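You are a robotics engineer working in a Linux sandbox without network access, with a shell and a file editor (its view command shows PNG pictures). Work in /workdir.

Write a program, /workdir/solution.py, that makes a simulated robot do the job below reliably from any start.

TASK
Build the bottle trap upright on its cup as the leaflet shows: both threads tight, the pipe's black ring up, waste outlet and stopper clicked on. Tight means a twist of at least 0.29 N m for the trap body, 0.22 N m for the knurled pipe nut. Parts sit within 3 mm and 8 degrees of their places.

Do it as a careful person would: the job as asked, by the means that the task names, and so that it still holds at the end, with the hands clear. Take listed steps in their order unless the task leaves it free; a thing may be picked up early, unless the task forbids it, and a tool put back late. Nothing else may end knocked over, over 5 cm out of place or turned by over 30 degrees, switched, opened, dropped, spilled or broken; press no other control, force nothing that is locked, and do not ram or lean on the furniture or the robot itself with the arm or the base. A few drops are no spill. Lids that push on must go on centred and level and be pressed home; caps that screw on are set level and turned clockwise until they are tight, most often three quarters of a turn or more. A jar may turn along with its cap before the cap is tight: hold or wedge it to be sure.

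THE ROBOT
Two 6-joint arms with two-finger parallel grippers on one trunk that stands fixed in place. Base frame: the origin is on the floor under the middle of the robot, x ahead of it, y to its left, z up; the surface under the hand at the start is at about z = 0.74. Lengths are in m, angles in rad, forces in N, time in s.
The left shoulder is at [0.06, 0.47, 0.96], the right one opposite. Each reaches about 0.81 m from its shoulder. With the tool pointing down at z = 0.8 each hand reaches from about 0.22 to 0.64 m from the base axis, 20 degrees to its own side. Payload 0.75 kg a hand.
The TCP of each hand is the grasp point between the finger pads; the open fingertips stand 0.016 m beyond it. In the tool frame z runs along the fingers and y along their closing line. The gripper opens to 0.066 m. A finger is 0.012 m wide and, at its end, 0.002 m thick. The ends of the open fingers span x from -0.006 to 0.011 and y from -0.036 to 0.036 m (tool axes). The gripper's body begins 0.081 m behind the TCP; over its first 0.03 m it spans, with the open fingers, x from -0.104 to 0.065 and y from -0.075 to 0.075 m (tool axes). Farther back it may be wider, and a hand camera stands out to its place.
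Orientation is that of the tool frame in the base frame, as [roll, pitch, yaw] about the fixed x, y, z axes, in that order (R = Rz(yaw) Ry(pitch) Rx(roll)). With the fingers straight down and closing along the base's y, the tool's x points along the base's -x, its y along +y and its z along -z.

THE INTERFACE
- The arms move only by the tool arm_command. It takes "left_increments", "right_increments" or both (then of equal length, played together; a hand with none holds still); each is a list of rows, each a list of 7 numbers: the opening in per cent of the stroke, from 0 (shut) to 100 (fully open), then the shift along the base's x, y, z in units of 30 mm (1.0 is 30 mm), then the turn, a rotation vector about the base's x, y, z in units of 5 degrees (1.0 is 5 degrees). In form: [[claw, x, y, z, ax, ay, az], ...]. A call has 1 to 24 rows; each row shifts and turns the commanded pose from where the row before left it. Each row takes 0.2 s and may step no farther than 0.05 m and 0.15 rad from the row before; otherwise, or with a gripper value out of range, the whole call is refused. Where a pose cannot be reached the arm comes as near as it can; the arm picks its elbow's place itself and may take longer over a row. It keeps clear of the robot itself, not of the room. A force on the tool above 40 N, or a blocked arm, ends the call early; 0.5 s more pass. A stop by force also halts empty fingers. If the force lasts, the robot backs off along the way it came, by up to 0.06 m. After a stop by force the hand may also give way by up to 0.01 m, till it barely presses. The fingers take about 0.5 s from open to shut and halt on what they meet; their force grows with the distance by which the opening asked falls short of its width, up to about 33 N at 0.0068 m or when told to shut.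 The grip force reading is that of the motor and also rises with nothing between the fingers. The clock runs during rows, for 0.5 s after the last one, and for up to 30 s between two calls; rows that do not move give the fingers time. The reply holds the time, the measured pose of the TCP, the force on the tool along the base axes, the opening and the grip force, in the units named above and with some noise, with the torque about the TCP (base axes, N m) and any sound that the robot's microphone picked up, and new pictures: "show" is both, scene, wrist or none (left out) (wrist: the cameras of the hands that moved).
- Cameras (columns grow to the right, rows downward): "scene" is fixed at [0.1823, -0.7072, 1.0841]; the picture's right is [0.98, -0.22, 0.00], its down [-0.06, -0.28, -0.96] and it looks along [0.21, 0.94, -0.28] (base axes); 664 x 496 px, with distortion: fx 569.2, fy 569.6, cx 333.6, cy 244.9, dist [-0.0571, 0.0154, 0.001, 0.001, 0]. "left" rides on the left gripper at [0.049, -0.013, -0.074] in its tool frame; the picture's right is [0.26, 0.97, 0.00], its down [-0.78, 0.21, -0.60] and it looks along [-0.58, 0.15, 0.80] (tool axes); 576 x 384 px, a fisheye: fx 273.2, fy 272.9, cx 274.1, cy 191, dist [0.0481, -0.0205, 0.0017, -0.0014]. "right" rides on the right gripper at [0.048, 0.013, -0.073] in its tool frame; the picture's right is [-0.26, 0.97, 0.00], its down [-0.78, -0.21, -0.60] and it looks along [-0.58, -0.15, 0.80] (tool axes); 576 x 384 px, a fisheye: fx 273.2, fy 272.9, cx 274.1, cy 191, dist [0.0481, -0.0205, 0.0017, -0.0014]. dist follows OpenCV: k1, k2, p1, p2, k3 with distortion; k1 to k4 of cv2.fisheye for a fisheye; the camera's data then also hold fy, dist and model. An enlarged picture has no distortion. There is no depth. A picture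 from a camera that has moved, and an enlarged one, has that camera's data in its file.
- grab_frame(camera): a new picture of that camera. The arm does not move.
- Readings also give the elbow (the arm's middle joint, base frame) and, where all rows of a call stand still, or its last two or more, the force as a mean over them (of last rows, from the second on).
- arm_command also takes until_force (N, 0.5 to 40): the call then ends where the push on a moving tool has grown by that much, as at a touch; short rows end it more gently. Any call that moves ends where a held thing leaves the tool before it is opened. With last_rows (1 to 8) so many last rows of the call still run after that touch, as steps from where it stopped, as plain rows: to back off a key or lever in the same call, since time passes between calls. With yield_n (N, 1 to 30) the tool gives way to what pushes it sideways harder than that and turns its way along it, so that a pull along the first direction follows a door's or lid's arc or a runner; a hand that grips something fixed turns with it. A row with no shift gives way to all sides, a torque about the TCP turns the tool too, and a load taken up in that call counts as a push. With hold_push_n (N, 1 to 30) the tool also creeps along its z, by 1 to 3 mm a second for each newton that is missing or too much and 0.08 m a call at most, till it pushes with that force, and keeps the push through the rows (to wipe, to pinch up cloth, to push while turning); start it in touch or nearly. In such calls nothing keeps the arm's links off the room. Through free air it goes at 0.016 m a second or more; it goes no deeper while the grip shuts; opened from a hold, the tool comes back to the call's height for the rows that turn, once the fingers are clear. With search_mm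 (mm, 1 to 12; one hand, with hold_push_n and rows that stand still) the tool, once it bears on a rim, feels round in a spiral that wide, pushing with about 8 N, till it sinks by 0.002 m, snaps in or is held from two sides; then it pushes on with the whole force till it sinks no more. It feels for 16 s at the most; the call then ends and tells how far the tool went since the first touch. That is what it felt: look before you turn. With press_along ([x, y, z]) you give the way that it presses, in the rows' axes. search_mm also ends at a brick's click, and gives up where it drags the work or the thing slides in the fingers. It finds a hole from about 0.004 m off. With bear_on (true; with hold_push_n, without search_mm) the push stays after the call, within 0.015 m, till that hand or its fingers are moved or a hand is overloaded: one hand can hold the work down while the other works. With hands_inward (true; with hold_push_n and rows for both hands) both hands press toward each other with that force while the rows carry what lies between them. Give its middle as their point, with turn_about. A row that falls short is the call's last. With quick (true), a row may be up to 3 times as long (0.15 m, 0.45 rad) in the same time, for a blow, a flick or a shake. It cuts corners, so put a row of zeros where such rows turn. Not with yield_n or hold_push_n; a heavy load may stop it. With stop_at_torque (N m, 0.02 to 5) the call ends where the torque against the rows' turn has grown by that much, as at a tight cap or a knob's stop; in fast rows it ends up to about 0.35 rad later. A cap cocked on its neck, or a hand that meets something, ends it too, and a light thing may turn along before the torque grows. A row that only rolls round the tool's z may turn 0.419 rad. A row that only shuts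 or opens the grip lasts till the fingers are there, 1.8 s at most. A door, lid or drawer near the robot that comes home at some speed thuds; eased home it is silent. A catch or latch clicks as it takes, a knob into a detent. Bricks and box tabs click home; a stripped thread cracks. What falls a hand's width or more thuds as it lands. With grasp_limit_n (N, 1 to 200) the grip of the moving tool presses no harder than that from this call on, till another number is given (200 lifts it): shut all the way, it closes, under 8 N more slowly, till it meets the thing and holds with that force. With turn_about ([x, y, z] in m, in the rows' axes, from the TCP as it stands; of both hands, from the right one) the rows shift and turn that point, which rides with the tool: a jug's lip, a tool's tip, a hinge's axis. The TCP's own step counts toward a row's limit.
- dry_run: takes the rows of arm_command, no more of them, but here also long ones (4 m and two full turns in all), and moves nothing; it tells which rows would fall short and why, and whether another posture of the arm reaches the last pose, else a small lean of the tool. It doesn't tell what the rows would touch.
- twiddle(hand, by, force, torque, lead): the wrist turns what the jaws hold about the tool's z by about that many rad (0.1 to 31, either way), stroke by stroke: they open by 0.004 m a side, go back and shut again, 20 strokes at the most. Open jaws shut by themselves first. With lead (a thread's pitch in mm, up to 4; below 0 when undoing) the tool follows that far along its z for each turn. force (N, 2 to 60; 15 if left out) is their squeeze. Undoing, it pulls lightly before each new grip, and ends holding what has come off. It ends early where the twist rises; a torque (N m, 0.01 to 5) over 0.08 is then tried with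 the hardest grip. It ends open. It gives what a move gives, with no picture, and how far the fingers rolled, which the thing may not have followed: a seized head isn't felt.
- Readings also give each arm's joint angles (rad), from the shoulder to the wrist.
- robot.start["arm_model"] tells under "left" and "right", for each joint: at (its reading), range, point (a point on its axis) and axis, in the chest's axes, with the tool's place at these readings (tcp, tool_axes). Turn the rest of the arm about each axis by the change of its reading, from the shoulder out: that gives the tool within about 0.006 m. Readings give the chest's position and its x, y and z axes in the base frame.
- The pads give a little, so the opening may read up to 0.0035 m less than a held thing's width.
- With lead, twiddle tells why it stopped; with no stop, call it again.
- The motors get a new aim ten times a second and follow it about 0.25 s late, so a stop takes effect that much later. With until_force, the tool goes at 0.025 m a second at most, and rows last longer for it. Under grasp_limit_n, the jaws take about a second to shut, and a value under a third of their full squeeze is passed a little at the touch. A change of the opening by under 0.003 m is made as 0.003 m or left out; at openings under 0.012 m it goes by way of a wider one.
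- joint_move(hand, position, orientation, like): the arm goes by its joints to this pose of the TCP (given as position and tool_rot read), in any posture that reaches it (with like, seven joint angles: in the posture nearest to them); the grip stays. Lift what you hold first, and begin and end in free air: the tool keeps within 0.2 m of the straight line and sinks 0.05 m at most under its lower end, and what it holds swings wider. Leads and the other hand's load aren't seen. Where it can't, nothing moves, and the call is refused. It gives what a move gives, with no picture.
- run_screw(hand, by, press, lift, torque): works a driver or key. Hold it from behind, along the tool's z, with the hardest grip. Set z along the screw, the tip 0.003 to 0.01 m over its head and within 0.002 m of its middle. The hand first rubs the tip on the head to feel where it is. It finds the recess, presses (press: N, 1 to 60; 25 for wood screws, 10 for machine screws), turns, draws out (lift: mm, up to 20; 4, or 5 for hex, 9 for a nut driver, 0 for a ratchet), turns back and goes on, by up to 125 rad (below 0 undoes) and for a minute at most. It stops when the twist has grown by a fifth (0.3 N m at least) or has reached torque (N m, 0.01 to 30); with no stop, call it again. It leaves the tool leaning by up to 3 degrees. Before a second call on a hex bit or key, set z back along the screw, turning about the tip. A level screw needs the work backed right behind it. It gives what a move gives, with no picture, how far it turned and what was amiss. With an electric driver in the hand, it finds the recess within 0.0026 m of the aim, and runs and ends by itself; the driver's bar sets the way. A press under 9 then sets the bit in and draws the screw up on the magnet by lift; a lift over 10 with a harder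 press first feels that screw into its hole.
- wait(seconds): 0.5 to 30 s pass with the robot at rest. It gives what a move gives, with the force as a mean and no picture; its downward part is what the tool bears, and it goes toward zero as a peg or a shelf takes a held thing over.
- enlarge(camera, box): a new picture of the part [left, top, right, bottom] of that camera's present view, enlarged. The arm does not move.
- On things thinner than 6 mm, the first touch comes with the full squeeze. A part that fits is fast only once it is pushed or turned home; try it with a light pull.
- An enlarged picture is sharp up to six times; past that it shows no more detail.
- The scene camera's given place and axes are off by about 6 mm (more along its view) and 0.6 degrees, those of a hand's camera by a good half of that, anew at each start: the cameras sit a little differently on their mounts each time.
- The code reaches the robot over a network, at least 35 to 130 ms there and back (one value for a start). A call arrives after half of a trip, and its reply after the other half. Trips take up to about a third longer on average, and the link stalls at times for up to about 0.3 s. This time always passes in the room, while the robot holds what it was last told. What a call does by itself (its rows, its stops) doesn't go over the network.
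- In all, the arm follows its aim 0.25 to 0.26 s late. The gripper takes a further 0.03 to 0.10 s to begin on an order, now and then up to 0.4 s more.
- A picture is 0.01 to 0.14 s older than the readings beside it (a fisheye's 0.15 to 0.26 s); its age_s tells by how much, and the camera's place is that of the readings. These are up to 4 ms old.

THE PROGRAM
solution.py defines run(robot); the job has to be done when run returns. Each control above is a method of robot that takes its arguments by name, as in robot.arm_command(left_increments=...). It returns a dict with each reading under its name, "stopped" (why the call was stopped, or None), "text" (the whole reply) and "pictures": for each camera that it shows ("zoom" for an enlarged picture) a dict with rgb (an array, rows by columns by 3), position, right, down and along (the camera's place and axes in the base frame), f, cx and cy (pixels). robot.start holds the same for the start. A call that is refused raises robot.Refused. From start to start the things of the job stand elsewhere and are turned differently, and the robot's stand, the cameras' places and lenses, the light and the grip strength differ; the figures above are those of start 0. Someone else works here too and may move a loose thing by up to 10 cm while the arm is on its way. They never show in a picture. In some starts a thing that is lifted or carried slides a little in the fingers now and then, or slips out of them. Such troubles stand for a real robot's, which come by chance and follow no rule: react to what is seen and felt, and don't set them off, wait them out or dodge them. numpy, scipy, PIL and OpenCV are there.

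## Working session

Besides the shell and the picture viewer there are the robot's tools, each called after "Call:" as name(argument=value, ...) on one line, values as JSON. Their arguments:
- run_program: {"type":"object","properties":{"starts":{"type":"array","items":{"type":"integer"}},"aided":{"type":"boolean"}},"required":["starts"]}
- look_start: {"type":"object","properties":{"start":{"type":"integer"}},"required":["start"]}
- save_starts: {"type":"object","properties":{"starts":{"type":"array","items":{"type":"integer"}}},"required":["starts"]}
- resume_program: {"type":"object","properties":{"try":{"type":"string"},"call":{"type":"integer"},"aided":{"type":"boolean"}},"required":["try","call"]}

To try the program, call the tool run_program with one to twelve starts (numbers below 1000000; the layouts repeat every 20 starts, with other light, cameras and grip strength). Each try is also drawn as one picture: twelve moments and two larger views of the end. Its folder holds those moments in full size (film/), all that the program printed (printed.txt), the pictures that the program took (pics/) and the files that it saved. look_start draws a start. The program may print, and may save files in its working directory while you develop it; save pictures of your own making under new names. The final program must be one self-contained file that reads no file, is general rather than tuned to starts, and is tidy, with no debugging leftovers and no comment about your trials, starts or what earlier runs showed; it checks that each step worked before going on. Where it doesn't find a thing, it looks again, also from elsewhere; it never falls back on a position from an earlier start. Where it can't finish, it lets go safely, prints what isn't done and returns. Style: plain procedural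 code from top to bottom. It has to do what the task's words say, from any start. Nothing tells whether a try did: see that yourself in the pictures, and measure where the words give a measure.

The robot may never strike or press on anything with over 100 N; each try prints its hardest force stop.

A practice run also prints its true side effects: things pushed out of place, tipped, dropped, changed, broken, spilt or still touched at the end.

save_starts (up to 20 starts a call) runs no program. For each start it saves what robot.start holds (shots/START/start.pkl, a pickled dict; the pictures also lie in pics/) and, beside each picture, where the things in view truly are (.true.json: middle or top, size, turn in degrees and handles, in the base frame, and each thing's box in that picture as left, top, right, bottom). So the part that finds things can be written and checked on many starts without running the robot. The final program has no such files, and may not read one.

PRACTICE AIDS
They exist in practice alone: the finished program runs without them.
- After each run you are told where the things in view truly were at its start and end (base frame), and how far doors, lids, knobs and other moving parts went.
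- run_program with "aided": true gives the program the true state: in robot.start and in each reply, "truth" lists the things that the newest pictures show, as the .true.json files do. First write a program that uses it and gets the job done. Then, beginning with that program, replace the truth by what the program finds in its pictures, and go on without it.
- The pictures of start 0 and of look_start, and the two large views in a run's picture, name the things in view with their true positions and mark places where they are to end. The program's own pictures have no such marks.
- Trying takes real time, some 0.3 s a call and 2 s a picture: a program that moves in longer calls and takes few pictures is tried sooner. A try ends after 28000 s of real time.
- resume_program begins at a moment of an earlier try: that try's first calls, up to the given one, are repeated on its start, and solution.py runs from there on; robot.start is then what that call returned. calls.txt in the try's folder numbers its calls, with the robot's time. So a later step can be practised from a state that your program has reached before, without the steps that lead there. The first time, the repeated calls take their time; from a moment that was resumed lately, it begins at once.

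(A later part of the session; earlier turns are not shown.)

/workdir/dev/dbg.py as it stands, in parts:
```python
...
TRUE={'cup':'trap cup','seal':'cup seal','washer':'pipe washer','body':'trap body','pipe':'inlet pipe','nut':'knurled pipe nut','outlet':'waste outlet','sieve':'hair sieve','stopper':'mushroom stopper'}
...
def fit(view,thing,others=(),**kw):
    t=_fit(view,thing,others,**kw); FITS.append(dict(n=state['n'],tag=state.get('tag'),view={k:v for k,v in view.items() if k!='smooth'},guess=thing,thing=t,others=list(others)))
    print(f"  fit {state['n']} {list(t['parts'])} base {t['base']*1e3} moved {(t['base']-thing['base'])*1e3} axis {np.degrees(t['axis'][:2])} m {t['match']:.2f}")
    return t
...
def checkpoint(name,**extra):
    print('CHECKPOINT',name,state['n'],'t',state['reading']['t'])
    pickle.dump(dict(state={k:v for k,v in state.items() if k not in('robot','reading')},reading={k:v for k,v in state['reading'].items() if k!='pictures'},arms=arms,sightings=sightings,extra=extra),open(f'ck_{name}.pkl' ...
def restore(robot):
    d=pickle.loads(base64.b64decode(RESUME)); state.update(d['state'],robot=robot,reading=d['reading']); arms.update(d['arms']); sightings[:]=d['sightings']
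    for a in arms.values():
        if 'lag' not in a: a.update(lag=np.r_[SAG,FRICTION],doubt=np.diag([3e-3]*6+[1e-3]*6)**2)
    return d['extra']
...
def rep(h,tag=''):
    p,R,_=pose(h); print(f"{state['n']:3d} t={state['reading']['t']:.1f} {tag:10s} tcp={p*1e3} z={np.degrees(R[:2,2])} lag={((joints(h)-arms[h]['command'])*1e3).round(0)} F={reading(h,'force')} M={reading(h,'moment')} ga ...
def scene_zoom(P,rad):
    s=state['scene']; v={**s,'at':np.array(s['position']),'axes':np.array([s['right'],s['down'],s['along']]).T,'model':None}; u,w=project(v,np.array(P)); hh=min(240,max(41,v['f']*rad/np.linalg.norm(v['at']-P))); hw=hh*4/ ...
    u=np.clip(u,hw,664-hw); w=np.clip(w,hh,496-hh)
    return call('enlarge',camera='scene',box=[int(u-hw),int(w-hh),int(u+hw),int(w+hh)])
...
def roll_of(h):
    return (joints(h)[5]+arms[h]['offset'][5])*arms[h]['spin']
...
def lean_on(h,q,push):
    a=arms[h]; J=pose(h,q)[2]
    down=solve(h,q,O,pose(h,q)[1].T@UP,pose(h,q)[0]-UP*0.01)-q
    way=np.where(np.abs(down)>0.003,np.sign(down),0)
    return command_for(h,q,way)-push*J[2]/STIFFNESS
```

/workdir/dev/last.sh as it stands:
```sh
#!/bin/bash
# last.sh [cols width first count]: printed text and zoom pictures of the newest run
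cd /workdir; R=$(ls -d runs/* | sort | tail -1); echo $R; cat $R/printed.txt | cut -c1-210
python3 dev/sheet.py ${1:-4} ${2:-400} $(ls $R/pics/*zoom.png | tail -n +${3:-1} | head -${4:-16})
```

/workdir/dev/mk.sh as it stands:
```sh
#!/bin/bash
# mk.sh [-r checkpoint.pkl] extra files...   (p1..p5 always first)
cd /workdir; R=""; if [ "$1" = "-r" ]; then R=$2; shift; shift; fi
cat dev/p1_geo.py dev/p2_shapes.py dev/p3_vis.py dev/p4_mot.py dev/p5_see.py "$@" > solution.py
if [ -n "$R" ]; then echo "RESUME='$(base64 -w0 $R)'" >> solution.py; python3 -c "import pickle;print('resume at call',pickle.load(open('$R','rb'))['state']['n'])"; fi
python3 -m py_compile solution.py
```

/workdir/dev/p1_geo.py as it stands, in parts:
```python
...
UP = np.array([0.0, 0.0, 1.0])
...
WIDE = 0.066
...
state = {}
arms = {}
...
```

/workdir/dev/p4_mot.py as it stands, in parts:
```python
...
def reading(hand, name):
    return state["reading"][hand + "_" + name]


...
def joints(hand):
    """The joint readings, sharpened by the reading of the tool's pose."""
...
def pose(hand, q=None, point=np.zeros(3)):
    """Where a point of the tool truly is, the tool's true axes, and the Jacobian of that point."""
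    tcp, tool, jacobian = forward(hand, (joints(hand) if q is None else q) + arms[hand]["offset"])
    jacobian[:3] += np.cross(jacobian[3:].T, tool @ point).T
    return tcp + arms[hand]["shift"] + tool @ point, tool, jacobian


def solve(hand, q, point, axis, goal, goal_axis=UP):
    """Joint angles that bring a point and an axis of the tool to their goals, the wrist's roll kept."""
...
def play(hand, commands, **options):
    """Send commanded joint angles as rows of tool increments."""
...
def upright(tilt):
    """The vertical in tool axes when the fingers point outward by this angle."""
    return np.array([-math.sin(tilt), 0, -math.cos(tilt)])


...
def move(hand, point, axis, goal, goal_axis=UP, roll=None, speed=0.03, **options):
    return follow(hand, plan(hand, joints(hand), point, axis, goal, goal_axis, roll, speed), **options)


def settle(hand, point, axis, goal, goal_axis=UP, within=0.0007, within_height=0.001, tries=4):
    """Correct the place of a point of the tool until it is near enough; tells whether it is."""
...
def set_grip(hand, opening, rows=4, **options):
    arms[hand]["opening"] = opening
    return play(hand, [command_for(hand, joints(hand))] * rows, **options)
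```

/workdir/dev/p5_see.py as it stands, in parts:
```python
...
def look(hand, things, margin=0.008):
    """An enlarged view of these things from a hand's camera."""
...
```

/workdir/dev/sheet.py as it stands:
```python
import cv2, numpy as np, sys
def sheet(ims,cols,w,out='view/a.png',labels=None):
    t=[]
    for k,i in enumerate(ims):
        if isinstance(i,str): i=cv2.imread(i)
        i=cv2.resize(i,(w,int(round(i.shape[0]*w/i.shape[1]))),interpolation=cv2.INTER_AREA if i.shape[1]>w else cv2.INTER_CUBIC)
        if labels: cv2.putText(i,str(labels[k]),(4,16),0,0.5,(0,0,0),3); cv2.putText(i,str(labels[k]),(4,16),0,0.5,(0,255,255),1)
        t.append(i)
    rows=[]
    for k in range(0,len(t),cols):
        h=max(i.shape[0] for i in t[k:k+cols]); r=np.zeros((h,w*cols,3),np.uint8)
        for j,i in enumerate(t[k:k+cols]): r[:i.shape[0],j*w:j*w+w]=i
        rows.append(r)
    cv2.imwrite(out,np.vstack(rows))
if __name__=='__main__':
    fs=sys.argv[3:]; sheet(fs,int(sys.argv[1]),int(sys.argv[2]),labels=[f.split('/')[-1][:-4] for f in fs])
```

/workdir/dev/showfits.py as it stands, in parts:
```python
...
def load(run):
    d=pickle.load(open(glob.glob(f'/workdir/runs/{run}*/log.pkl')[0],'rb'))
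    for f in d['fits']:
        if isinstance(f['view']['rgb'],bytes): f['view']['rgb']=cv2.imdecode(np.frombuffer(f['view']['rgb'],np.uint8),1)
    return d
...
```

Call:
resume_program(try="013_start0", call=68, aided=true)

```text
start 0: the program ran to its end; ended at 186 s after 76 calls; force stops 0; side effects: bt body is still touched; picture: runs/016_start0/film.png
truly, at the start (base frame, m): trap cup middle [0.449, 0.11, 0.77], turned -66.0 degrees; cup seal middle [0.343, 0.283, 0.755], turned -103.0 degrees; inlet pipe middle [0.486, -0.089, 0.795], turned -78.0 degrees; pipe washer middle [0.409, 0.35, 0.756], turned -103.0 degrees; hair sieve middle [0.403, -0.108, 0.762], turned -78.0 degrees; trap body middle [0.51, 0.297, 0.783], turned -103.0 degrees; knurled pipe nut middle [0.32, -0.126, 0.755], turned -78.0 degrees; waste outlet middle [0.46, -0.182, 0.765], turned -78.0 degrees; mushroom stopper middle [0.368, -0.203, 0.755], turned -78.0 degrees; brown waste tray middle [0.407, -0.148, 0.745], turned -78.0 degrees; brown trap tray middle [0.434, 0.303, 0.746], turned -103.0 degrees; bottle trap leaflet middle [0.741, 0.095, 0.873], turned -85.0 degrees
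truly, at the end (base frame, m): trap cup middle [0.451, 0.107, 0.77], turned -127.0 degrees; cup seal middle [0.451, 0.107, 0.787], turned -177.0 degrees; inlet pipe middle [0.486, -0.089, 0.795], turned -78.0 degrees; pipe washer middle [0.409, 0.35, 0.756], turned -103.0 degrees; hair sieve middle [0.403, -0.108, 0.762], turned -78.0 degrees; trap body middle [0.464, 0.1, 0.829], turned -29.0 degrees; knurled pipe nut middle [0.32, -0.126, 0.755], turned -78.0 degrees; waste outlet middle [0.46, -0.182, 0.765], turned -78.0 degrees; mushroom stopper middle [0.368, -0.203, 0.755], turned -78.0 degrees; brown trap tray middle [0.434, 0.303, 0.746], turned -103.0 degrees; bottle trap leaflet middle [0.741, 0.095, 0.873], turned -85.0 degrees; brown waste tray middle [0.407, -0.148, 0.745], turned -78.0 degrees
=[0.1, 0.04, 0.02] gap=0.0387 grip=33.3
    roll -165.9 [('cup', -100.0, 0.74, 1), ('seal', -149.0, 0.785, 1), ('body', -61.0, 0.792, 1)] [0.451, 0.107, 0.77] 857.12
129 t=173.3 turn 0     tcp=[458.28 122.7  872.02] z=[ 0.17 -0.16] lag=[ -2.  -4.   6.  -0. -12.  11.] F=[-1.9, 2.7, 10.5] M=[-0.21, -0.11, 0.05] gap=0.0387 grip=32.7
    roll -125.5 [('cup', -107.0, 0.74, 0), ('seal', -156.0, 0.785, 0), ('body', -101.0, 0.792, 0)] [0.452, 0.107, 0.77] 856.02
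131 t=175.1 turn 1     tcp=[459.24 123.58 871.82] z=[ 0.1 -0.2] lag=[ -5.  -3.   4.   1. -11.   7.] F=[-4.6, 2.5, 10.0] M=[-0.11, -0.23, 0.01] gap=0.0387 grip=33.6
    roll -84.0 [('cup', -113.0, 0.74, 0), ('seal', -162.0, 0.785, 0), ('body', -142.0, 0.792, 0)] [0.454, 0.107, 0.77] 855.82
133 t=176.9 turn 2     tcp=[460.05 124.5  871.61] z=[ 0.02 -0.15] lag=[-7. -2.  2.  1. -9.  8.] F=[2.1, -1.7, 13.7] M=[0.16, 0.12, 0.02] gap=0.0387 grip=32.5
    roll -42.8 [('cup', -115.0, 0.74, 0), ('seal', -164.0, 0.785, 0), ('body', 177.0, 0.792, 0)] [0.455, 0.107, 0.77] 855.61
135 t=178.8 turn 3     tcp=[460.31 125.22 870.93] z=[ 0.   -0.21] lag=[ -9.  -2.   6.   2. -12.   2.] F=[2.8, -1.6, 12.5] M=[0.19, 0.15, 0.07] gap=0.0387 grip=32.8
    roll -1.2 [('cup', -115.0, 0.74, 0), ('seal', -165.0, 0.785, 0), ('body', 136.0, 0.791, 0)] [0.455, 0.107, 0.77] 854.93
137 t=180.6 turn 4     tcp=[460.42 125.45 871.04] z=[ 0.   -0.24] lag=[-10.  -3.   6.   2. -12.   2.] F=[-1.7, 1.6, 10.0] M=[0.08, 0.04, 0.07] gap=0.0387 grip=32.8
    roll 40.0 [('cup', -117.0, 0.74, 0), ('seal', -166.0, 0.785, 0), ('body', 94.0, 0.791, 0)] [0.455, 0.106, 0.77] 855.04
139 t=182.4 turn 5     tcp=[460.82 124.59 870.72] z=[ 0.02 -0.21] lag=[ -9.   1.   0.   1. -10.   4.] F=[0.9, 0.1, 11.5] M=[0.07, 0.11, 0.02] gap=0.0387 grip=32.1
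    roll 81.2 [('cup', -120.0, 0.74, 0), ('seal', -169.0, 0.785, 0), ('body', 53.0, 0.791, 0)] [0.454, 0.106, 0.77] 854.72
141 t=184.3 turn 6     tcp=[459.7  124.09 870.42] z=[-0.04 -0.12] lag=[ -6.   1.   2.   0. -10.   2.] F=[0.4, -0.8, 10.5] M=[0.1, 0.0, 0.02] gap=0.0387 grip=32.5
    roll 122.5 [('cup', -125.0, 0.74, 0), ('seal', -174.0, 0.785, 0), ('body', 12.0, 0.791, 0)] [0.452, 0.106, 0.77] 854.41
143 t=186.1 turn 7     tcp=[458.85 123.44 870.04] z=[ 0.04 -0.2 ] lag=[ -4.  -1.   7.   1. -16.   2.] F=[1.5, -2.0, 12.1] M=[0.13, -0.02, 0.01] gap=0.0387 grip=33.1
    roll 163.8 [('cup', -127.0, 0.74, 0), ('seal', -177.0, 0.785, 0), ('body', -29.0, 0.791, 0)] [0.451, 0.107, 0.77] 854.04
CHECKPOINT stroke2 144 t 186.1
```

```bash
cd /workdir; dev/last.sh 7 250 1 28 | cut -c1-175 | head -56
```

```text
runs/016_start0
 72 t=90.7 back       tcp=[456.08 123.86 884.88] z=[ 0.16 -0.31] lag=[-1. 32. 10. -3. -5.  1.] F=[1.8, -1.6, -2.2] M=[-0.1, -0.04, -0.01] gap=0.0657 grip=0.0
settled True [ 0.45 -0.43 65.85]
 74 t=93.6 gripped    tcp=[456.25 124.08 877.22] z=[0.02 0.06] lag=[-0. 22. 12. -1. -3.  4.] F=[-1.6, 2.1, -0.8] M=[0.0, -0.06, 0.0] gap=0.0393 grip=33.4
    roll -166.4 [('cup', -67.0, 0.74, 0), ('seal', -116.0, 0.785, 0), ('body', -124.0, 0.796, 0)] [0.451, 0.107, 0.77] 861.22
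CHECKPOINT regripped 75 t 93.6
 76 t=95.5 turn 0     tcp=[456.56 123.16 876.28] z=[ 0.05 -0.1 ] lag=[ 0. -5. -5.  1. -4. 14.] F=[2.6, -3.0, 13.2] M=[0.04, 0.25, 0.05] gap=0.0393 grip=33.8
    roll -125.8 [('cup', -72.0, 0.74, 0), ('seal', -122.0, 0.785, 0), ('body', -164.0, 0.795, 0)] [0.451, 0.106, 0.77] 860.28
 78 t=97.3 turn 1     tcp=[456.74 123.6  876.03] z=[ 0.06 -0.1 ] lag=[-1. -5. -3.  1. -5. 15.] F=[3.7, -3.7, 14.6] M=[0.15, 0.21, 0.04] gap=0.0393 grip=33.3
    roll -84.6 [('cup', -73.0, 0.74, 0), ('seal', -122.0, 0.785, 0), ('body', 155.0, 0.795, 0)] [0.45, 0.106, 0.77] 860.03
 80 t=99.2 turn 2     tcp=[456.69 123.92 875.63] z=[-0.   -0.08] lag=[-1. -5. -3.  1. -4.  7.] F=[1.9, -0.8, 12.2] M=[0.3, 0.07, 0.01] gap=0.0393 grip=32.6
    roll -42.9 [('cup', -74.0, 0.74, 0), ('seal', -123.0, 0.785, 0), ('body', 113.0, 0.795, 0)] [0.45, 0.106, 0.77] 859.63
 82 t=101.0 turn 3     tcp=[456.44 123.81 875.34] z=[-0.02 -0.04] lag=[-1. -5. -3. -0. -4. 19.] F=[0.2, 1.0, 11.2] M=[0.02, 0.02, 0.05] gap=0.0393 grip=32.6
    roll -2.4 [('cup', -75.0, 0.74, 0), ('seal', -124.0, 0.785, 0), ('body', 72.0, 0.795, 0)] [0.45, 0.106, 0.77] 859.34
 84 t=102.8 turn 4     tcp=[456.16 123.94 875.25] z=[-0.01  0.03] lag=[-0. -5. -2. -2. -4. 16.] F=[-1.0, 0.7, 10.0] M=[-0.04, 0.0, 0.06] gap=0.0393 grip=32.3
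    roll 39.0 [('cup', -76.0, 0.74, 0), ('seal', -126.0, 0.785, 0), ('body', 31.0, 0.795, 0)] [0.45, 0.106, 0.77] 859.25
 86 t=104.7 turn 5     tcp=[456.38 124.08 875.07] z=[-0.19  0.05] lag=[-1. -2. -6. -0. -0.  5.] F=[1.8, -2.2, 12.6] M=[0.2, 0.05, 0.03] gap=0.0393 grip=32.7
    roll 80.9 [('cup', -77.0, 0.74, 0), ('seal', -126.0, 0.785, 0), ('body', -10.0, 0.794, 0)] [0.45, 0.106, 0.77] 859.07
 88 t=106.5 turn 6     tcp=[456.11 123.62 874.9 ] z=[-0.12  0.09] lag=[ 0. -2. -5. -1. -2. 15.] F=[1.1, -1.9, 9.5] M=[-0.05, 0.13, 0.06] gap=0.0393 grip=32.8
    roll 121.6 [('cup', -78.0, 0.74, 0), ('seal', -127.0, 0.785, 0), ('body', -51.0, 0.794, 0)] [0.449, 0.106, 0.77] 858.89
 90 t=108.3 turn 7     tcp=[456.03 123.6  874.3 ] z=[-0.15  0.04] lag=[-0. -2. -3.  0. -4. 13.] F=[3.9, -3.5, 12.1] M=[0.12, 0.04, 0.01] gap=0.039 grip=32.4
    roll 163.0 [('cup', -78.0, 0.74, 0), ('seal', -127.0, 0.785, 0), ('body', -92.0, 0.794, 0)] [0.449, 0.106, 0.77] 858.3
CHECKPOINT stroke0 91 t 108.3
 96 t=126.9 back       tcp=[456.25 125.32 880.4 ] z=[-0.02 -0.08] lag=[-1. 34. 13. -3. -8. -3.] F=[1.2, -1.4, -1.6] M=[-0.11, -0.02, 0.03] gap=0.066 grip=0.0
settled False [ 0.77 -0.9  67.45]
102 t=134.5 gripped    tcp=[457.09 122.79 877.43] z=[ 0.12 -0.19] lag=[-2. 21. 13.  0. -6.  1.] F=[-0.3, -0.2, -0.1] M=[0.11, 0.08, 0.0] gap=0.0387 grip=33.0
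    roll -165.7 [('cup', -78.0, 0.74, 0), ('seal', -127.0, 0.785, 0), ('body', -92.0, 0.794, 0)] [0.45, 0.106, 0.77] 861.43
104 t=136.4 turn 0     tcp=[456.97 123.32 876.76] z=[-0.11  0.1 ] lag=[-3. -6. -1.  0. -2. 10.] F=[-4.1, 4.1, 11.9] M=[0.09, -0.06, 0.05] gap=0.0387 grip=32.9
    roll -125.0 [('cup', -85.0, 0.74, 0), ('seal', -135.0, 0.785, 0), ('body', -133.0, 0.794, 0)] [0.45, 0.108, 0.77] 860.76
106 t=138.2 turn 1     tcp=[457.53 123.33 876.44] z=[ 0.03 -0.02] lag=[-3. -6.  2.  0. -6.  8.] F=[-1.2, 1.5, 13.6] M=[0.0, -0.1, 0.02] gap=0.0387 grip=33.2
    roll -83.6 [('cup', -90.0, 0.74, 1), ('seal', -140.0, 0.785, 1), ('body', -174.0, 0.793, 1)] [0.453, 0.108, 0.77] 860.44
108 t=140.0 turn 2     tcp=[458.3  124.58 876.03] z=[-0.03 -0.04] lag=[-7. -6.  3.  1. -6.  9.] F=[1.2, 0.0, 12.2] M=[0.15, 0.13, 0.03] gap=0.0387 grip=32.9
    roll -42.4 [('cup', -91.0, 0.74, 0), ('seal', -141.0, 0.785, 0), ('body', 145.0, 0.793, 0)] [0.453, 0.107, 0.77] 860.03
110 t=141.9 turn 3     tcp=[458.43 125.16 876.04] z=[-0.01 -0.07] lag=[-8. -8.  6.  0. -8. 10.] F=[0.5, 0.4, 11.2] M=[0.12, 0.08, 0.05] gap=0.0387 grip=32.7
    roll -1.2 [('cup', -92.0, 0.74, 0), ('seal', -141.0, 0.785, 0), ('body', 104.0, 0.793, 0)] [0.453, 0.107, 0.77] 860.04
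112 t=143.7 turn 4     tcp=[459.02 125.58 875.58] z=[-0.1  -0.04] lag=[-9. -5.  3.  1. -6.  5.] F=[1.7, 0.1, 10.2] M=[0.11, 0.08, 0.05] gap=0.0387 grip=33.2
    roll 40.4 [('cup', -94.0, 0.74, 0), ('seal', -143.0, 0.785, 0), ('body', 63.0, 0.793, 0)] [0.453, 0.107, 0.77] 859.58
114 t=145.5 turn 5     tcp=[458.81 125.14 875.45] z=[-0.14  0.11] lag=[-8. -3. -2. -1. -3. 13.] F=[-2.0, 2.5, 9.5] M=[-0.16, -0.06, 0.02] gap=0.0387 grip=32.9
    roll 81.2 [('cup', -97.0, 0.74, 0), ('seal', -146.0, 0.785, 0), ('body', 22.0, 0.793, 0)] [0.452, 0.107, 0.77] 859.45
116 t=147.4 turn 6     tcp=[458.74 124.23 875.23] z=[-0.01  0.04] lag=[-6. -3. -1. -2. -6. 10.] F=[0.4, -0.4, 9.7] M=[-0.16, 0.03, 0.05] gap=0.0387 grip=32.4
    roll 122.5 [('cup', -98.0, 0.74, 0), ('seal', -147.0, 0.785, 0), ('body', -19.0, 0.793, 0)] [0.451, 0.107, 0.77] 859.23
118 t=149.2 turn 7     tcp=[458.13 123.29 875.  ] z=[0.04 0.08] lag=[-3. -2. -1. -2. -7.  9.] F=[0.5, -1.0, 10.4] M=[0.08, 0.0, 0.03] gap=0.0387 grip=32.1
    roll 163.9 [('cup', -100.0, 0.74, 0), ('seal', -149.0, 0.785, 0), ('body', -61.0, 0.792, 0)] [0.45, 0.107, 0.77] 859.0
CHECKPOINT stroke1 119 t 149.2
124 t=167.3 back       tcp=[459.46 125.71 879.95] z=[0.24 0.1 ] lag=[-3. 35. 11. -1. -6. -7.] F=[2.3, -2.5, -0.9] M=[-0.02, 0.06, 0.01] gap=0.0657 grip=0.1
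settled True [ 0.33  0.21 65.65]
127 t=171.4 gripped    tcp=[458.8  123.49 873.12] z=[-0.09 -0.02] lag=[-4. 24. 13. -1. -7. -3.] F=[0.6, -0.9, -0.2] M=[0.1, 0.04, 0.02] gap=0.0387 grip=33.3
    roll -165.9 [('cup', -100.0, 0.74, 1), ('seal', -149.0, 0.785, 1), ('body', -61.0, 0.792, 1)] [0.451, 0.107, 0.77] 857.12
129 t=173.3 turn 0     tcp=[458.28 122.7  872.02] z=[ 0.17 -0.16] lag=[ -2.  -4.   6.  -0. -12.  11.] F=[-1.9, 2.7, 10.5] M=[-0.21, -0.11, 0.05] gap=0.0387 grip=32.7
    roll -125.5 [('cup', -107.0, 0.74, 0), ('seal', -156.0, 0.785, 0), ('body', -101.0, 0.792, 0)] [0.452, 0.107, 0.77] 856.02
131 t=175.1 turn 1     tcp=[459.24 123.58 871.82] z=[ 0.1 -0.2] lag=[ -5.  -3.   4.   1. -11.   7.] F=[-4.6, 2.5, 10.0] M=[-0.11, -0.23, 0.01] gap=0.0387 grip=33.6
    roll -84.0 [('cup', -113.0, 0.74, 0), ('seal', -162.0, 0.785, 0), ('body', -142.0, 0.792, 0)] [0.454, 0.107, 0.77] 855.82
133 t=176.9 turn 2     tcp=[460.05 124.5  871.61] z=[ 0.02 -0.15] lag=[-7. -2.  2.  1. -9.  8.] F=[2.1, -1.7, 13.7] M=[0.16, 0.12, 0.02] gap=0.0387 grip=32.5
    roll -42.8 [('cup', -115.0, 0.74, 0), ('seal', -164.0, 0.785, 0), ('body', 177.0, 0.792, 0)] [0.455, 0.107, 0.77] 855.61
135 t=178.8 turn 3     tcp=[460.31 125.22 870.93] z=[ 0.   -0.21] lag=[ -9.  -2.   6.   2. -12.   2.] F=[2.8, -1.6, 12.5] M=[0.19, 0.15, 0.07] gap=0.0387 grip=32.8
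    roll -1.2 [('cup', -115.0, 0.74, 0), ('seal', -165.0, 0.785, 0), ('body', 136.0, 0.791, 0)] [0.455, 0.107, 0.77] 854.93
```

View /workdir/view/a.png

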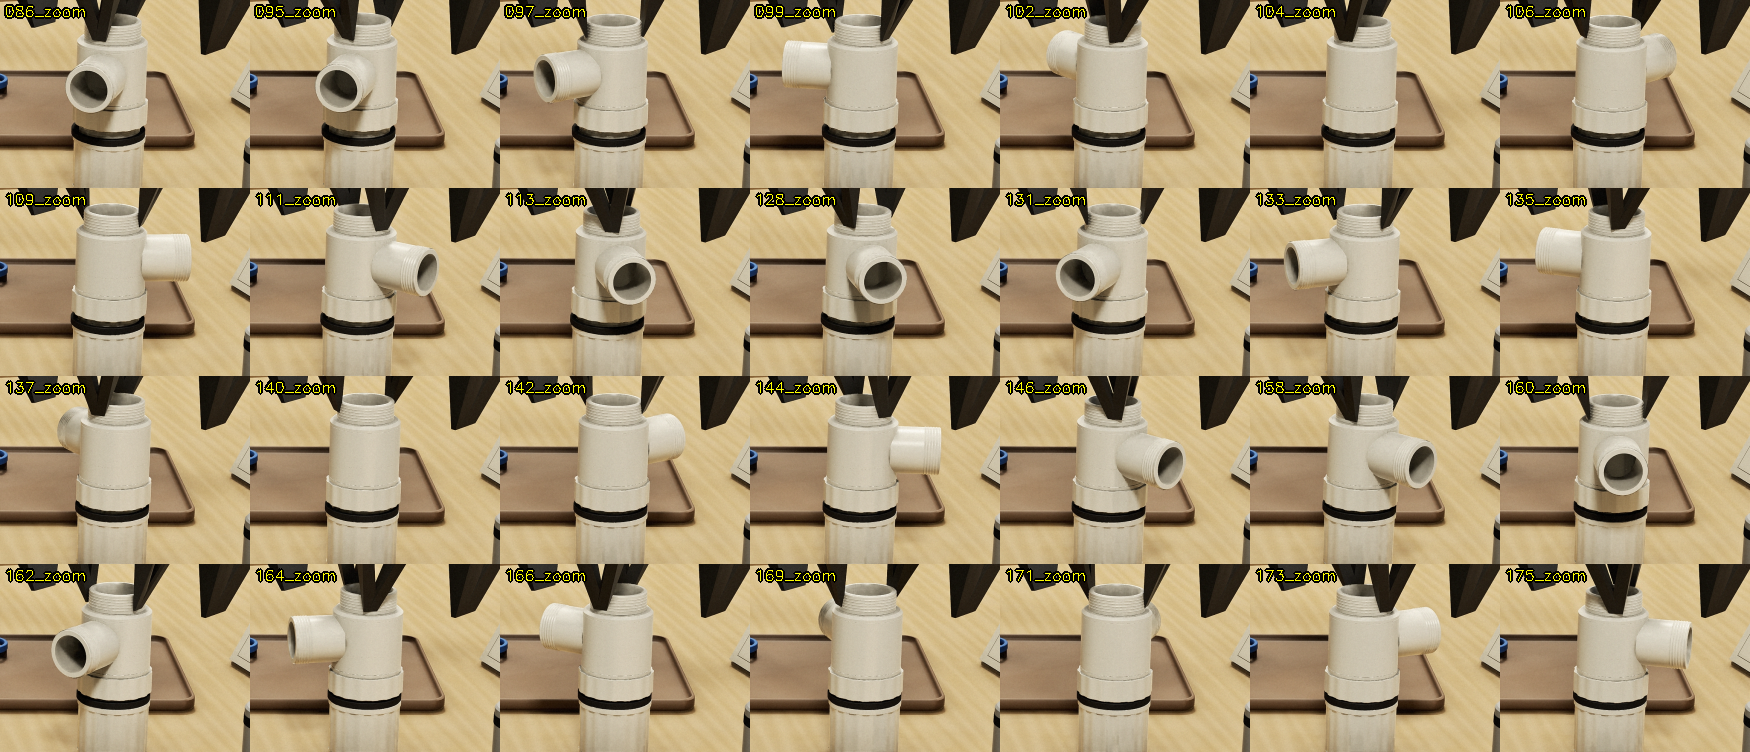

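```bash
cd /workdir
cat > dev/e13.py <<'E'
def main(robot):
    ex=restore(robot); h='left'; cup,body=ex['cup'],ex['body']; a=arms[h]; P=np.array([0.0,0,0.016])
    def show(tag):
        rep(h,tag); scene_zoom(cup['base']+UP*0.07,0.07); t=state['truth']
        print('    roll',round(np.degrees(roll_of(h)),1),[(n,t[TRUE[n]]['yaw'],t[TRUE[n]]['foot_top_z'][0],t[TRUE[n]]['tilt']) for n in ('cup','body')],'rel',(t['trap body']['yaw']-t['trap cup']['yaw'])%360,t['trap cup']['centre'],round(pose(h,None,P)[0][2]*1e3,2))
    def regrip():
        set_grip(h,WIDE); move(h,P,upright(0),body['base']+UP*0.072,speed=0.008)
        move(h,P,upright(0),body['base']+UP*0.072,roll=-2.9); rep(h,'back')
        b={**body,'spout':None}; b=fit(look(h,[b]),b,span=0.005,depth=0.005)
        if b['match']>0.5: body['base']=b['base']+(b['axis']-UP)*0.065
        move(h,P,upright(0),body['base']+UP*0.0655,speed=0.008); ok=settle(h,P,upright(0),body['base']+UP*0.0655); print('settled',ok,(pose(h,None,P)[0]-body['base'])*1e3)
        set_grip(h,0,5); show('gripped'); assert 0.037<reading(h,'finger_gap')<0.042
        return solve(h,joints(h),P,upright(0),pose(h,None,P)[0])
    q=regrip(); checkpoint('regripped',cup=cup,body=body,q=q); ang=0
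    for push,by in [(8,0.4)]*7+[(15,0.25)]*2+[(22,0.25)]*2+[(28,0.25)]*2+[(33,0.2)]*2:
        c=lean_on(h,q,push)
        r=play(h,[c+np.r_[0,0,0,0,0,a['spin']*(ang+by*min(max(j,0),4)/4)] for j in range(-1,8)]); ang+=by; show(f'push {push}')
        if r['stopped']: break
E
dev/mk.sh -r runs/016_start0/ck_stroke2.pkl dev/dbg.py dev/e13.py
```

```text
resume at call 144
```

Call:
resume_program(try="016_start0", call=144, aided=true)

```text
start 0: the program ran to its end; ended at 245 s after 40 calls; force stops 0; side effects: bt body is still touched; picture: runs/017_start0/film.png
truly, at the start (base frame, m): trap cup middle [0.449, 0.11, 0.77], turned -66.0 degrees; cup seal middle [0.343, 0.283, 0.755], turned -103.0 degrees; inlet pipe middle [0.486, -0.089, 0.795], turned -78.0 degrees; pipe washer middle [0.409, 0.35, 0.756], turned -103.0 degrees; hair sieve middle [0.403, -0.108, 0.762], turned -78.0 degrees; trap body middle [0.51, 0.297, 0.783], turned -103.0 degrees; knurled pipe nut middle [0.32, -0.126, 0.755], turned -78.0 degrees; waste outlet middle [0.46, -0.182, 0.765], turned -78.0 degrees; mushroom stopper middle [0.368, -0.203, 0.755], turned -78.0 degrees; brown waste tray middle [0.407, -0.148, 0.745], turned -78.0 degrees; brown trap tray middle [0.434, 0.303, 0.746], turned -103.0 degrees; bottle trap leaflet middle [0.741, 0.095, 0.873], turned -85.0 degrees
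truly, at the end (base frame, m): trap cup middle [0.456, 0.114, 0.77], turned 127.0 degrees; cup seal middle [0.457, 0.114, 0.787], turned 77.0 degrees; inlet pipe middle [0.486, -0.089, 0.795], turned -78.0 degrees; pipe washer middle [0.409, 0.35, 0.756], turned -103.0 degrees; hair sieve middle [0.403, -0.108, 0.762], turned -78.0 degrees; trap body middle [0.462, 0.128, 0.828], turned 68.0 degrees; knurled pipe nut middle [0.32, -0.126, 0.755], turned -78.0 degrees; waste outlet middle [0.46, -0.182, 0.765], turned -78.0 degrees; mushroom stopper middle [0.368, -0.203, 0.755], turned -78.0 degrees; brown trap tray middle [0.434, 0.303, 0.746], turned -103.0 degrees; bottle trap leaflet middle [0.741, 0.095, 0.873], turned -85.0 degrees; brown waste tray middle [0.407, -0.148, 0.745], turned -78.0 degrees
, -132.0, 0.74, 0), ('body', -166.0, 0.79, 0)] rel 326.0 [0.453, 0.106, 0.77] 855.17
167 t=225.7 push 8     tcp=[458.5  123.61 870.88] z=[-0.12 -0.1 ] lag=[-5.  1. -5.  2. -7.  5.] F=[-0.3, 0.0, 13.5] M=[-0.01, 0.07, 0.02] gap=0.0387 grip=33.3
    roll -6.4 [('cup', -158.0, 0.74, 0), ('body', 171.0, 0.79, 0)] rel 329.0 [0.453, 0.105, 0.77] 854.88
169 t=228.1 push 15    tcp=[458.71 124.03 870.32] z=[-0.13  0.15] lag=[ -5. -11. -17.  -2.  -4.   6.] F=[-1.0, 0.8, 18.1] M=[0.04, 0.18, 0.01] gap=0.0387 grip=32.8
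    roll 7.9 [('cup', -158.0, 0.74, 0), ('body', 157.0, 0.79, 0)] rel 315.0 [0.453, 0.105, 0.77] 854.32
171 t=230.5 push 15    tcp=[458.99 124.22 870.06] z=[-0.15  0.05] lag=[ -6. -11. -16.  -1.  -6.  12.] F=[-0.8, -0.1, 18.8] M=[0.07, 0.02, 0.13] gap=0.0387 grip=32.8
    roll 21.9 [('cup', -160.0, 0.74, 0), ('body', 143.0, 0.79, 0)] rel 303.0 [0.453, 0.105, 0.77] 854.06
173 t=233.0 push 22    tcp=[458.46 124.83 866.5 ] z=[-0.34  0.16] lag=[ -6. -21. -19.  -0. -11.  12.] F=[-0.8, 1.2, 24.3] M=[0.13, -0.22, 0.13] gap=0.0387 grip=33.0
    roll 36.2 [('cup', -170.0, 0.74, 0), ('body', 132.0, 0.79, 0)] rel 302.0 [0.452, 0.106, 0.77] 850.5
175 t=235.4 push 22    tcp=[459.44 126.73 866.59] z=[-0.33  0.26] lag=[-10. -22. -17.  -2. -11.   9.] F=[0.7, -0.4, 25.3] M=[0.16, -0.35, 0.12] gap=0.0387 grip=33.3
    roll 50.7 [('cup', 176.0, 0.74, 0), ('body', 118.0, 0.79, 0)] rel 302.0 [0.453, 0.108, 0.77] 850.59
177 t=237.8 push 28    tcp=[460.27 129.02 866.51] z=[-0.32  0.64] lag=[-12. -34. -25.  -7.  -7.  22.] F=[-1.6, 2.1, 27.1] M=[0.11, -0.35, 0.16] gap=0.0387 grip=32.4
    roll 64.3 [('cup', 163.0, 0.74, 0), ('body', 105.0, 0.79, 0)] rel 302.0 [0.453, 0.11, 0.77] 850.51
179 t=240.3 push 28    tcp=[461.68 130.58 866.59] z=[-0.33  0.77] lag=[-15. -33. -27.  -9.  -5.  15.] F=[-3.0, 4.7, 26.3] M=[-0.06, -0.56, 0.11] gap=0.0387 grip=33.0
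    roll 79.0 [('cup', 149.0, 0.74, 0), ('body', 90.0, 0.79, 0)] rel 301.0 [0.454, 0.112, 0.77] 850.59
181 t=242.7 push 33    tcp=[463.61 131.21 866.23] z=[-0.16  0.49] lag=[-19. -42. -33.  -7. -11.  22.] F=[-0.5, 2.8, 32.1] M=[0.03, -0.32, 0.16] gap=0.0387 grip=32.9
    roll 90.0 [('cup', 138.0, 0.74, 0), ('body', 79.0, 0.79, 0)] rel 301.0 [0.456, 0.113, 0.77] 850.23
183 t=245.2 push 33    tcp=[464.17 132.35 866.41] z=[-0.24  0.53] lag=[-22. -43. -33.  -7.  -9.  24.] F=[-2.5, 4.4, 28.9] M=[-0.41, -0.72, 0.21] gap=0.0387 grip=33.0
    roll 101.4 [('cup', 127.0, 0.74, 0), ('body', 68.0, 0.79, 0)] rel 301.0 [0.456, 0.114, 0.77] 850.42
```

```bash
cd /workdir; dev/last.sh 6 280 1 18 | cut -c1-175 | head -18
```

```text
runs/017_start0
149 t=204.5 back       tcp=[460.57 122.76 872.75] z=[-0.15  0.16] lag=[ -4.  20.  13.  -1. -11.  -3.] F=[-2.5, 2.3, -0.2] M=[-0.11, -0.04, 0.0] gap=0.0657 grip=0.0
  fit 150 ['body'] base [458.05 123.52 791.7 ] moved [-1.26  0.35  3.47] axis [ 0.2  -0.23] m 0.64
settled True [ 0.5  -0.26 64.54]
153 t=208.6 gripped    tcp=[458.78 123.06 872.23] z=[-0.16 -0.07] lag=[-3. 31.  7. -1. -7. -2.] F=[1.2, -0.9, 0.8] M=[0.02, -0.03, 0.02] gap=0.0387 grip=33.1
    roll -166.4 [('cup', -128.0, 0.74, 0), ('body', -29.0, 0.791, 0)] rel 99.0 [0.451, 0.107, 0.77] 856.23
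CHECKPOINT regripped 154 t 208.6
155 t=211.0 push 8     tcp=[458.47 122.48 871.64] z=[-0.02 -0.03] lag=[ -2.   2. -10.  -0.  -5.   4.] F=[0.3, 0.0, 13.5] M=[-0.02, -0.05, 0.03] gap=0.0387 grip=32.8
    roll -143.8 [('cup', -128.0, 0.74, 0), ('body', -52.0, 0.79, 0)] rel 76.0 [0.451, 0.107, 0.77] 855.64
157 t=213.4 push 8     tcp=[457.75 122.31 871.38] z=[-0.07  0.03] lag=[-1.  2. -9. -0. -5.  9.] F=[-2.3, 1.7, 12.4] M=[-0.1, 0.02, 0.03] gap=0.0387 grip=33.0
    roll -121.2 [('cup', -129.0, 0.74, 0), ('body', -75.0, 0.79, 0)] rel 54.0 [0.452, 0.107, 0.77] 855.38
159 t=215.9 push 8     tcp=[457.8  122.38 871.3 ] z=[-0.11 -0.01] lag=[-2.  2. -9.  1. -5.  4.] F=[-1.3, -0.2, 13.4] M=[-0.01, 0.11, -0.01] gap=0.0387 grip=33.4
    roll -98.0 [('cup', -130.0, 0.74, 0), ('body', -98.0, 0.79, 0)] rel 32.0 [0.452, 0.106, 0.77] 855.3
161 t=218.3 push 8     tcp=[457.9  122.77 871.12] z=[-0.22 -0.06] lag=[-3.  2. -8.  3. -4.  2.] F=[-2.0, 1.4, 11.9] M=[-0.07, -0.01, 0.06] gap=0.0387 grip=32.9
    roll -74.9 [('cup', -131.0, 0.74, 0), ('body', -121.0, 0.79, 0)] rel 10.0 [0.452, 0.106, 0.77] 855.12
163 t=220.8 push 8     tcp=[457.86 123.13 871.1 ] z=[-0.21  0.07] lag=[-3.  2. -8.  1. -2.  6.] F=[1.3, -2.9, 14.1] M=[-0.03, 0.09, 0.03] gap=0.0387 grip=32.7
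    roll -52.3 [('cup', -132.0, 0.74, 0), ('body', -143.0, 0.79, 0)] rel 349.0 [0.453, 0.106, 0.77] 855.1
165 t=223.2 push 8     tcp=[458.18 123.71 871.17] z=[-0.11  0.05] lag=[-4.  0. -5. -0. -5. 11.] F=[-0.3, 0.4, 13.4] M=[0.0, 0.07, 0.05] gap=0.0387 grip=32.8
```

```bash
cd /workdir
python3 - <<'E'
import json,glob,numpy as np,pickle
np.set_printoptions(precision=3, suppress=True, linewidth=220)
for s in range(20):
    T={}
    for f in glob.glob(f'shots/{s}/pics/*.true.json'):
        j=json.load(open(f)); j=j if isinstance(j,list) else j.get('things',j)
        for t in j: T[t['name']]=t
    c=np.array(T['trap cup']['centre'][:2]); L=np.array([.06,.47]); R=np.array([.06,-.47])
    def loc(tr,n):
        y=np.radians(T[tr]['yaw']); d=np.array(T[n]['centre'][:2])-T[tr]['centre'][:2]; return (np.array([d@[np.cos(y),np.sin(y)],d@[-np.sin(y),np.cos(y)]])*1e3).round().astype(int)
    g=lambda n:np.array(T[n]['centre'][:2]) if n in T else np.array([np.nan]*2)
    print(s,'cup',c,'dL %.2f dR %.2f'%(np.linalg.norm(c-L),np.linalg.norm(c-R)),'Ltray',g('brown trap tray'),T['brown trap tray']['yaw'],'Rtray',g('brown waste tray'),T['brown waste tray']['yaw'],'leaf',g('bottle trap leaflet'),'pipe dR %.2f'%np.linalg.norm(g('inlet pipe')-R),'stop dR %.2f'%np.linalg.norm(g('mushroom stopper')-R),'seal dL %.2f'%np.linalg.norm(g('cup seal')-L),*( [loc('brown waste tray',n) for n in ('knurled pipe nut','hair sieve','inlet pipe','mushroom stopper','waste outlet')]+[loc('brown trap tray',n) for n in ('cup seal','pipe washer','trap body')] if s<2 else []))
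E
python3 dev/sheet.py 5 400 $(for s in $(seq 0 19); do ls shots/$s/pics/*left.png; done)
```

```text
0 cup [0.449 0.11 ] dL 0.53 dR 0.70 Ltray [0.434 0.303] -103.0 Rtray [ 0.407 -0.148] -78.0 leaf [0.741 0.095] pipe dR 0.57 stop dR 0.41 seal dL 0.34 [-40 -81] [-40   4] [-41  90] [ 46 -50] [44 45] [ 40 -84] [-40 -35] [-11  75]
1 cup [0.39  0.247] dL 0.40 dR 0.79 Ltray [0.385 0.448] -95.0 Rtray [0.36  0.009] -95.0 leaf [0.681 0.163] pipe dR 0.64 stop dR 0.50 seal dL 0.24 [-40 -80] [-40   5] [-40  90] [ 45 -50] [45 45] [ 41 -85] [-40 -35] [-11  75]
2 cup [0.438 0.161] dL 0.49 dR 0.74 Ltray [0.399 0.349] -85.0 Rtray [ 0.419 -0.086] -91.0 leaf [0.703 0.066] pipe dR 0.62 stop dR 0.46 seal dL 0.31
3 cup [0.379 0.116] dL 0.48 dR 0.67 Ltray [0.378 0.352] -95.0 Rtray [ 0.375 -0.096] -90.0 leaf [0.655 0.131] pipe dR 0.58 stop dR 0.42 seal dL 0.27Traceback (most recent call last):
  File "<stdin>", line 12, in <module>
KeyError: 'brown trap tray'
```

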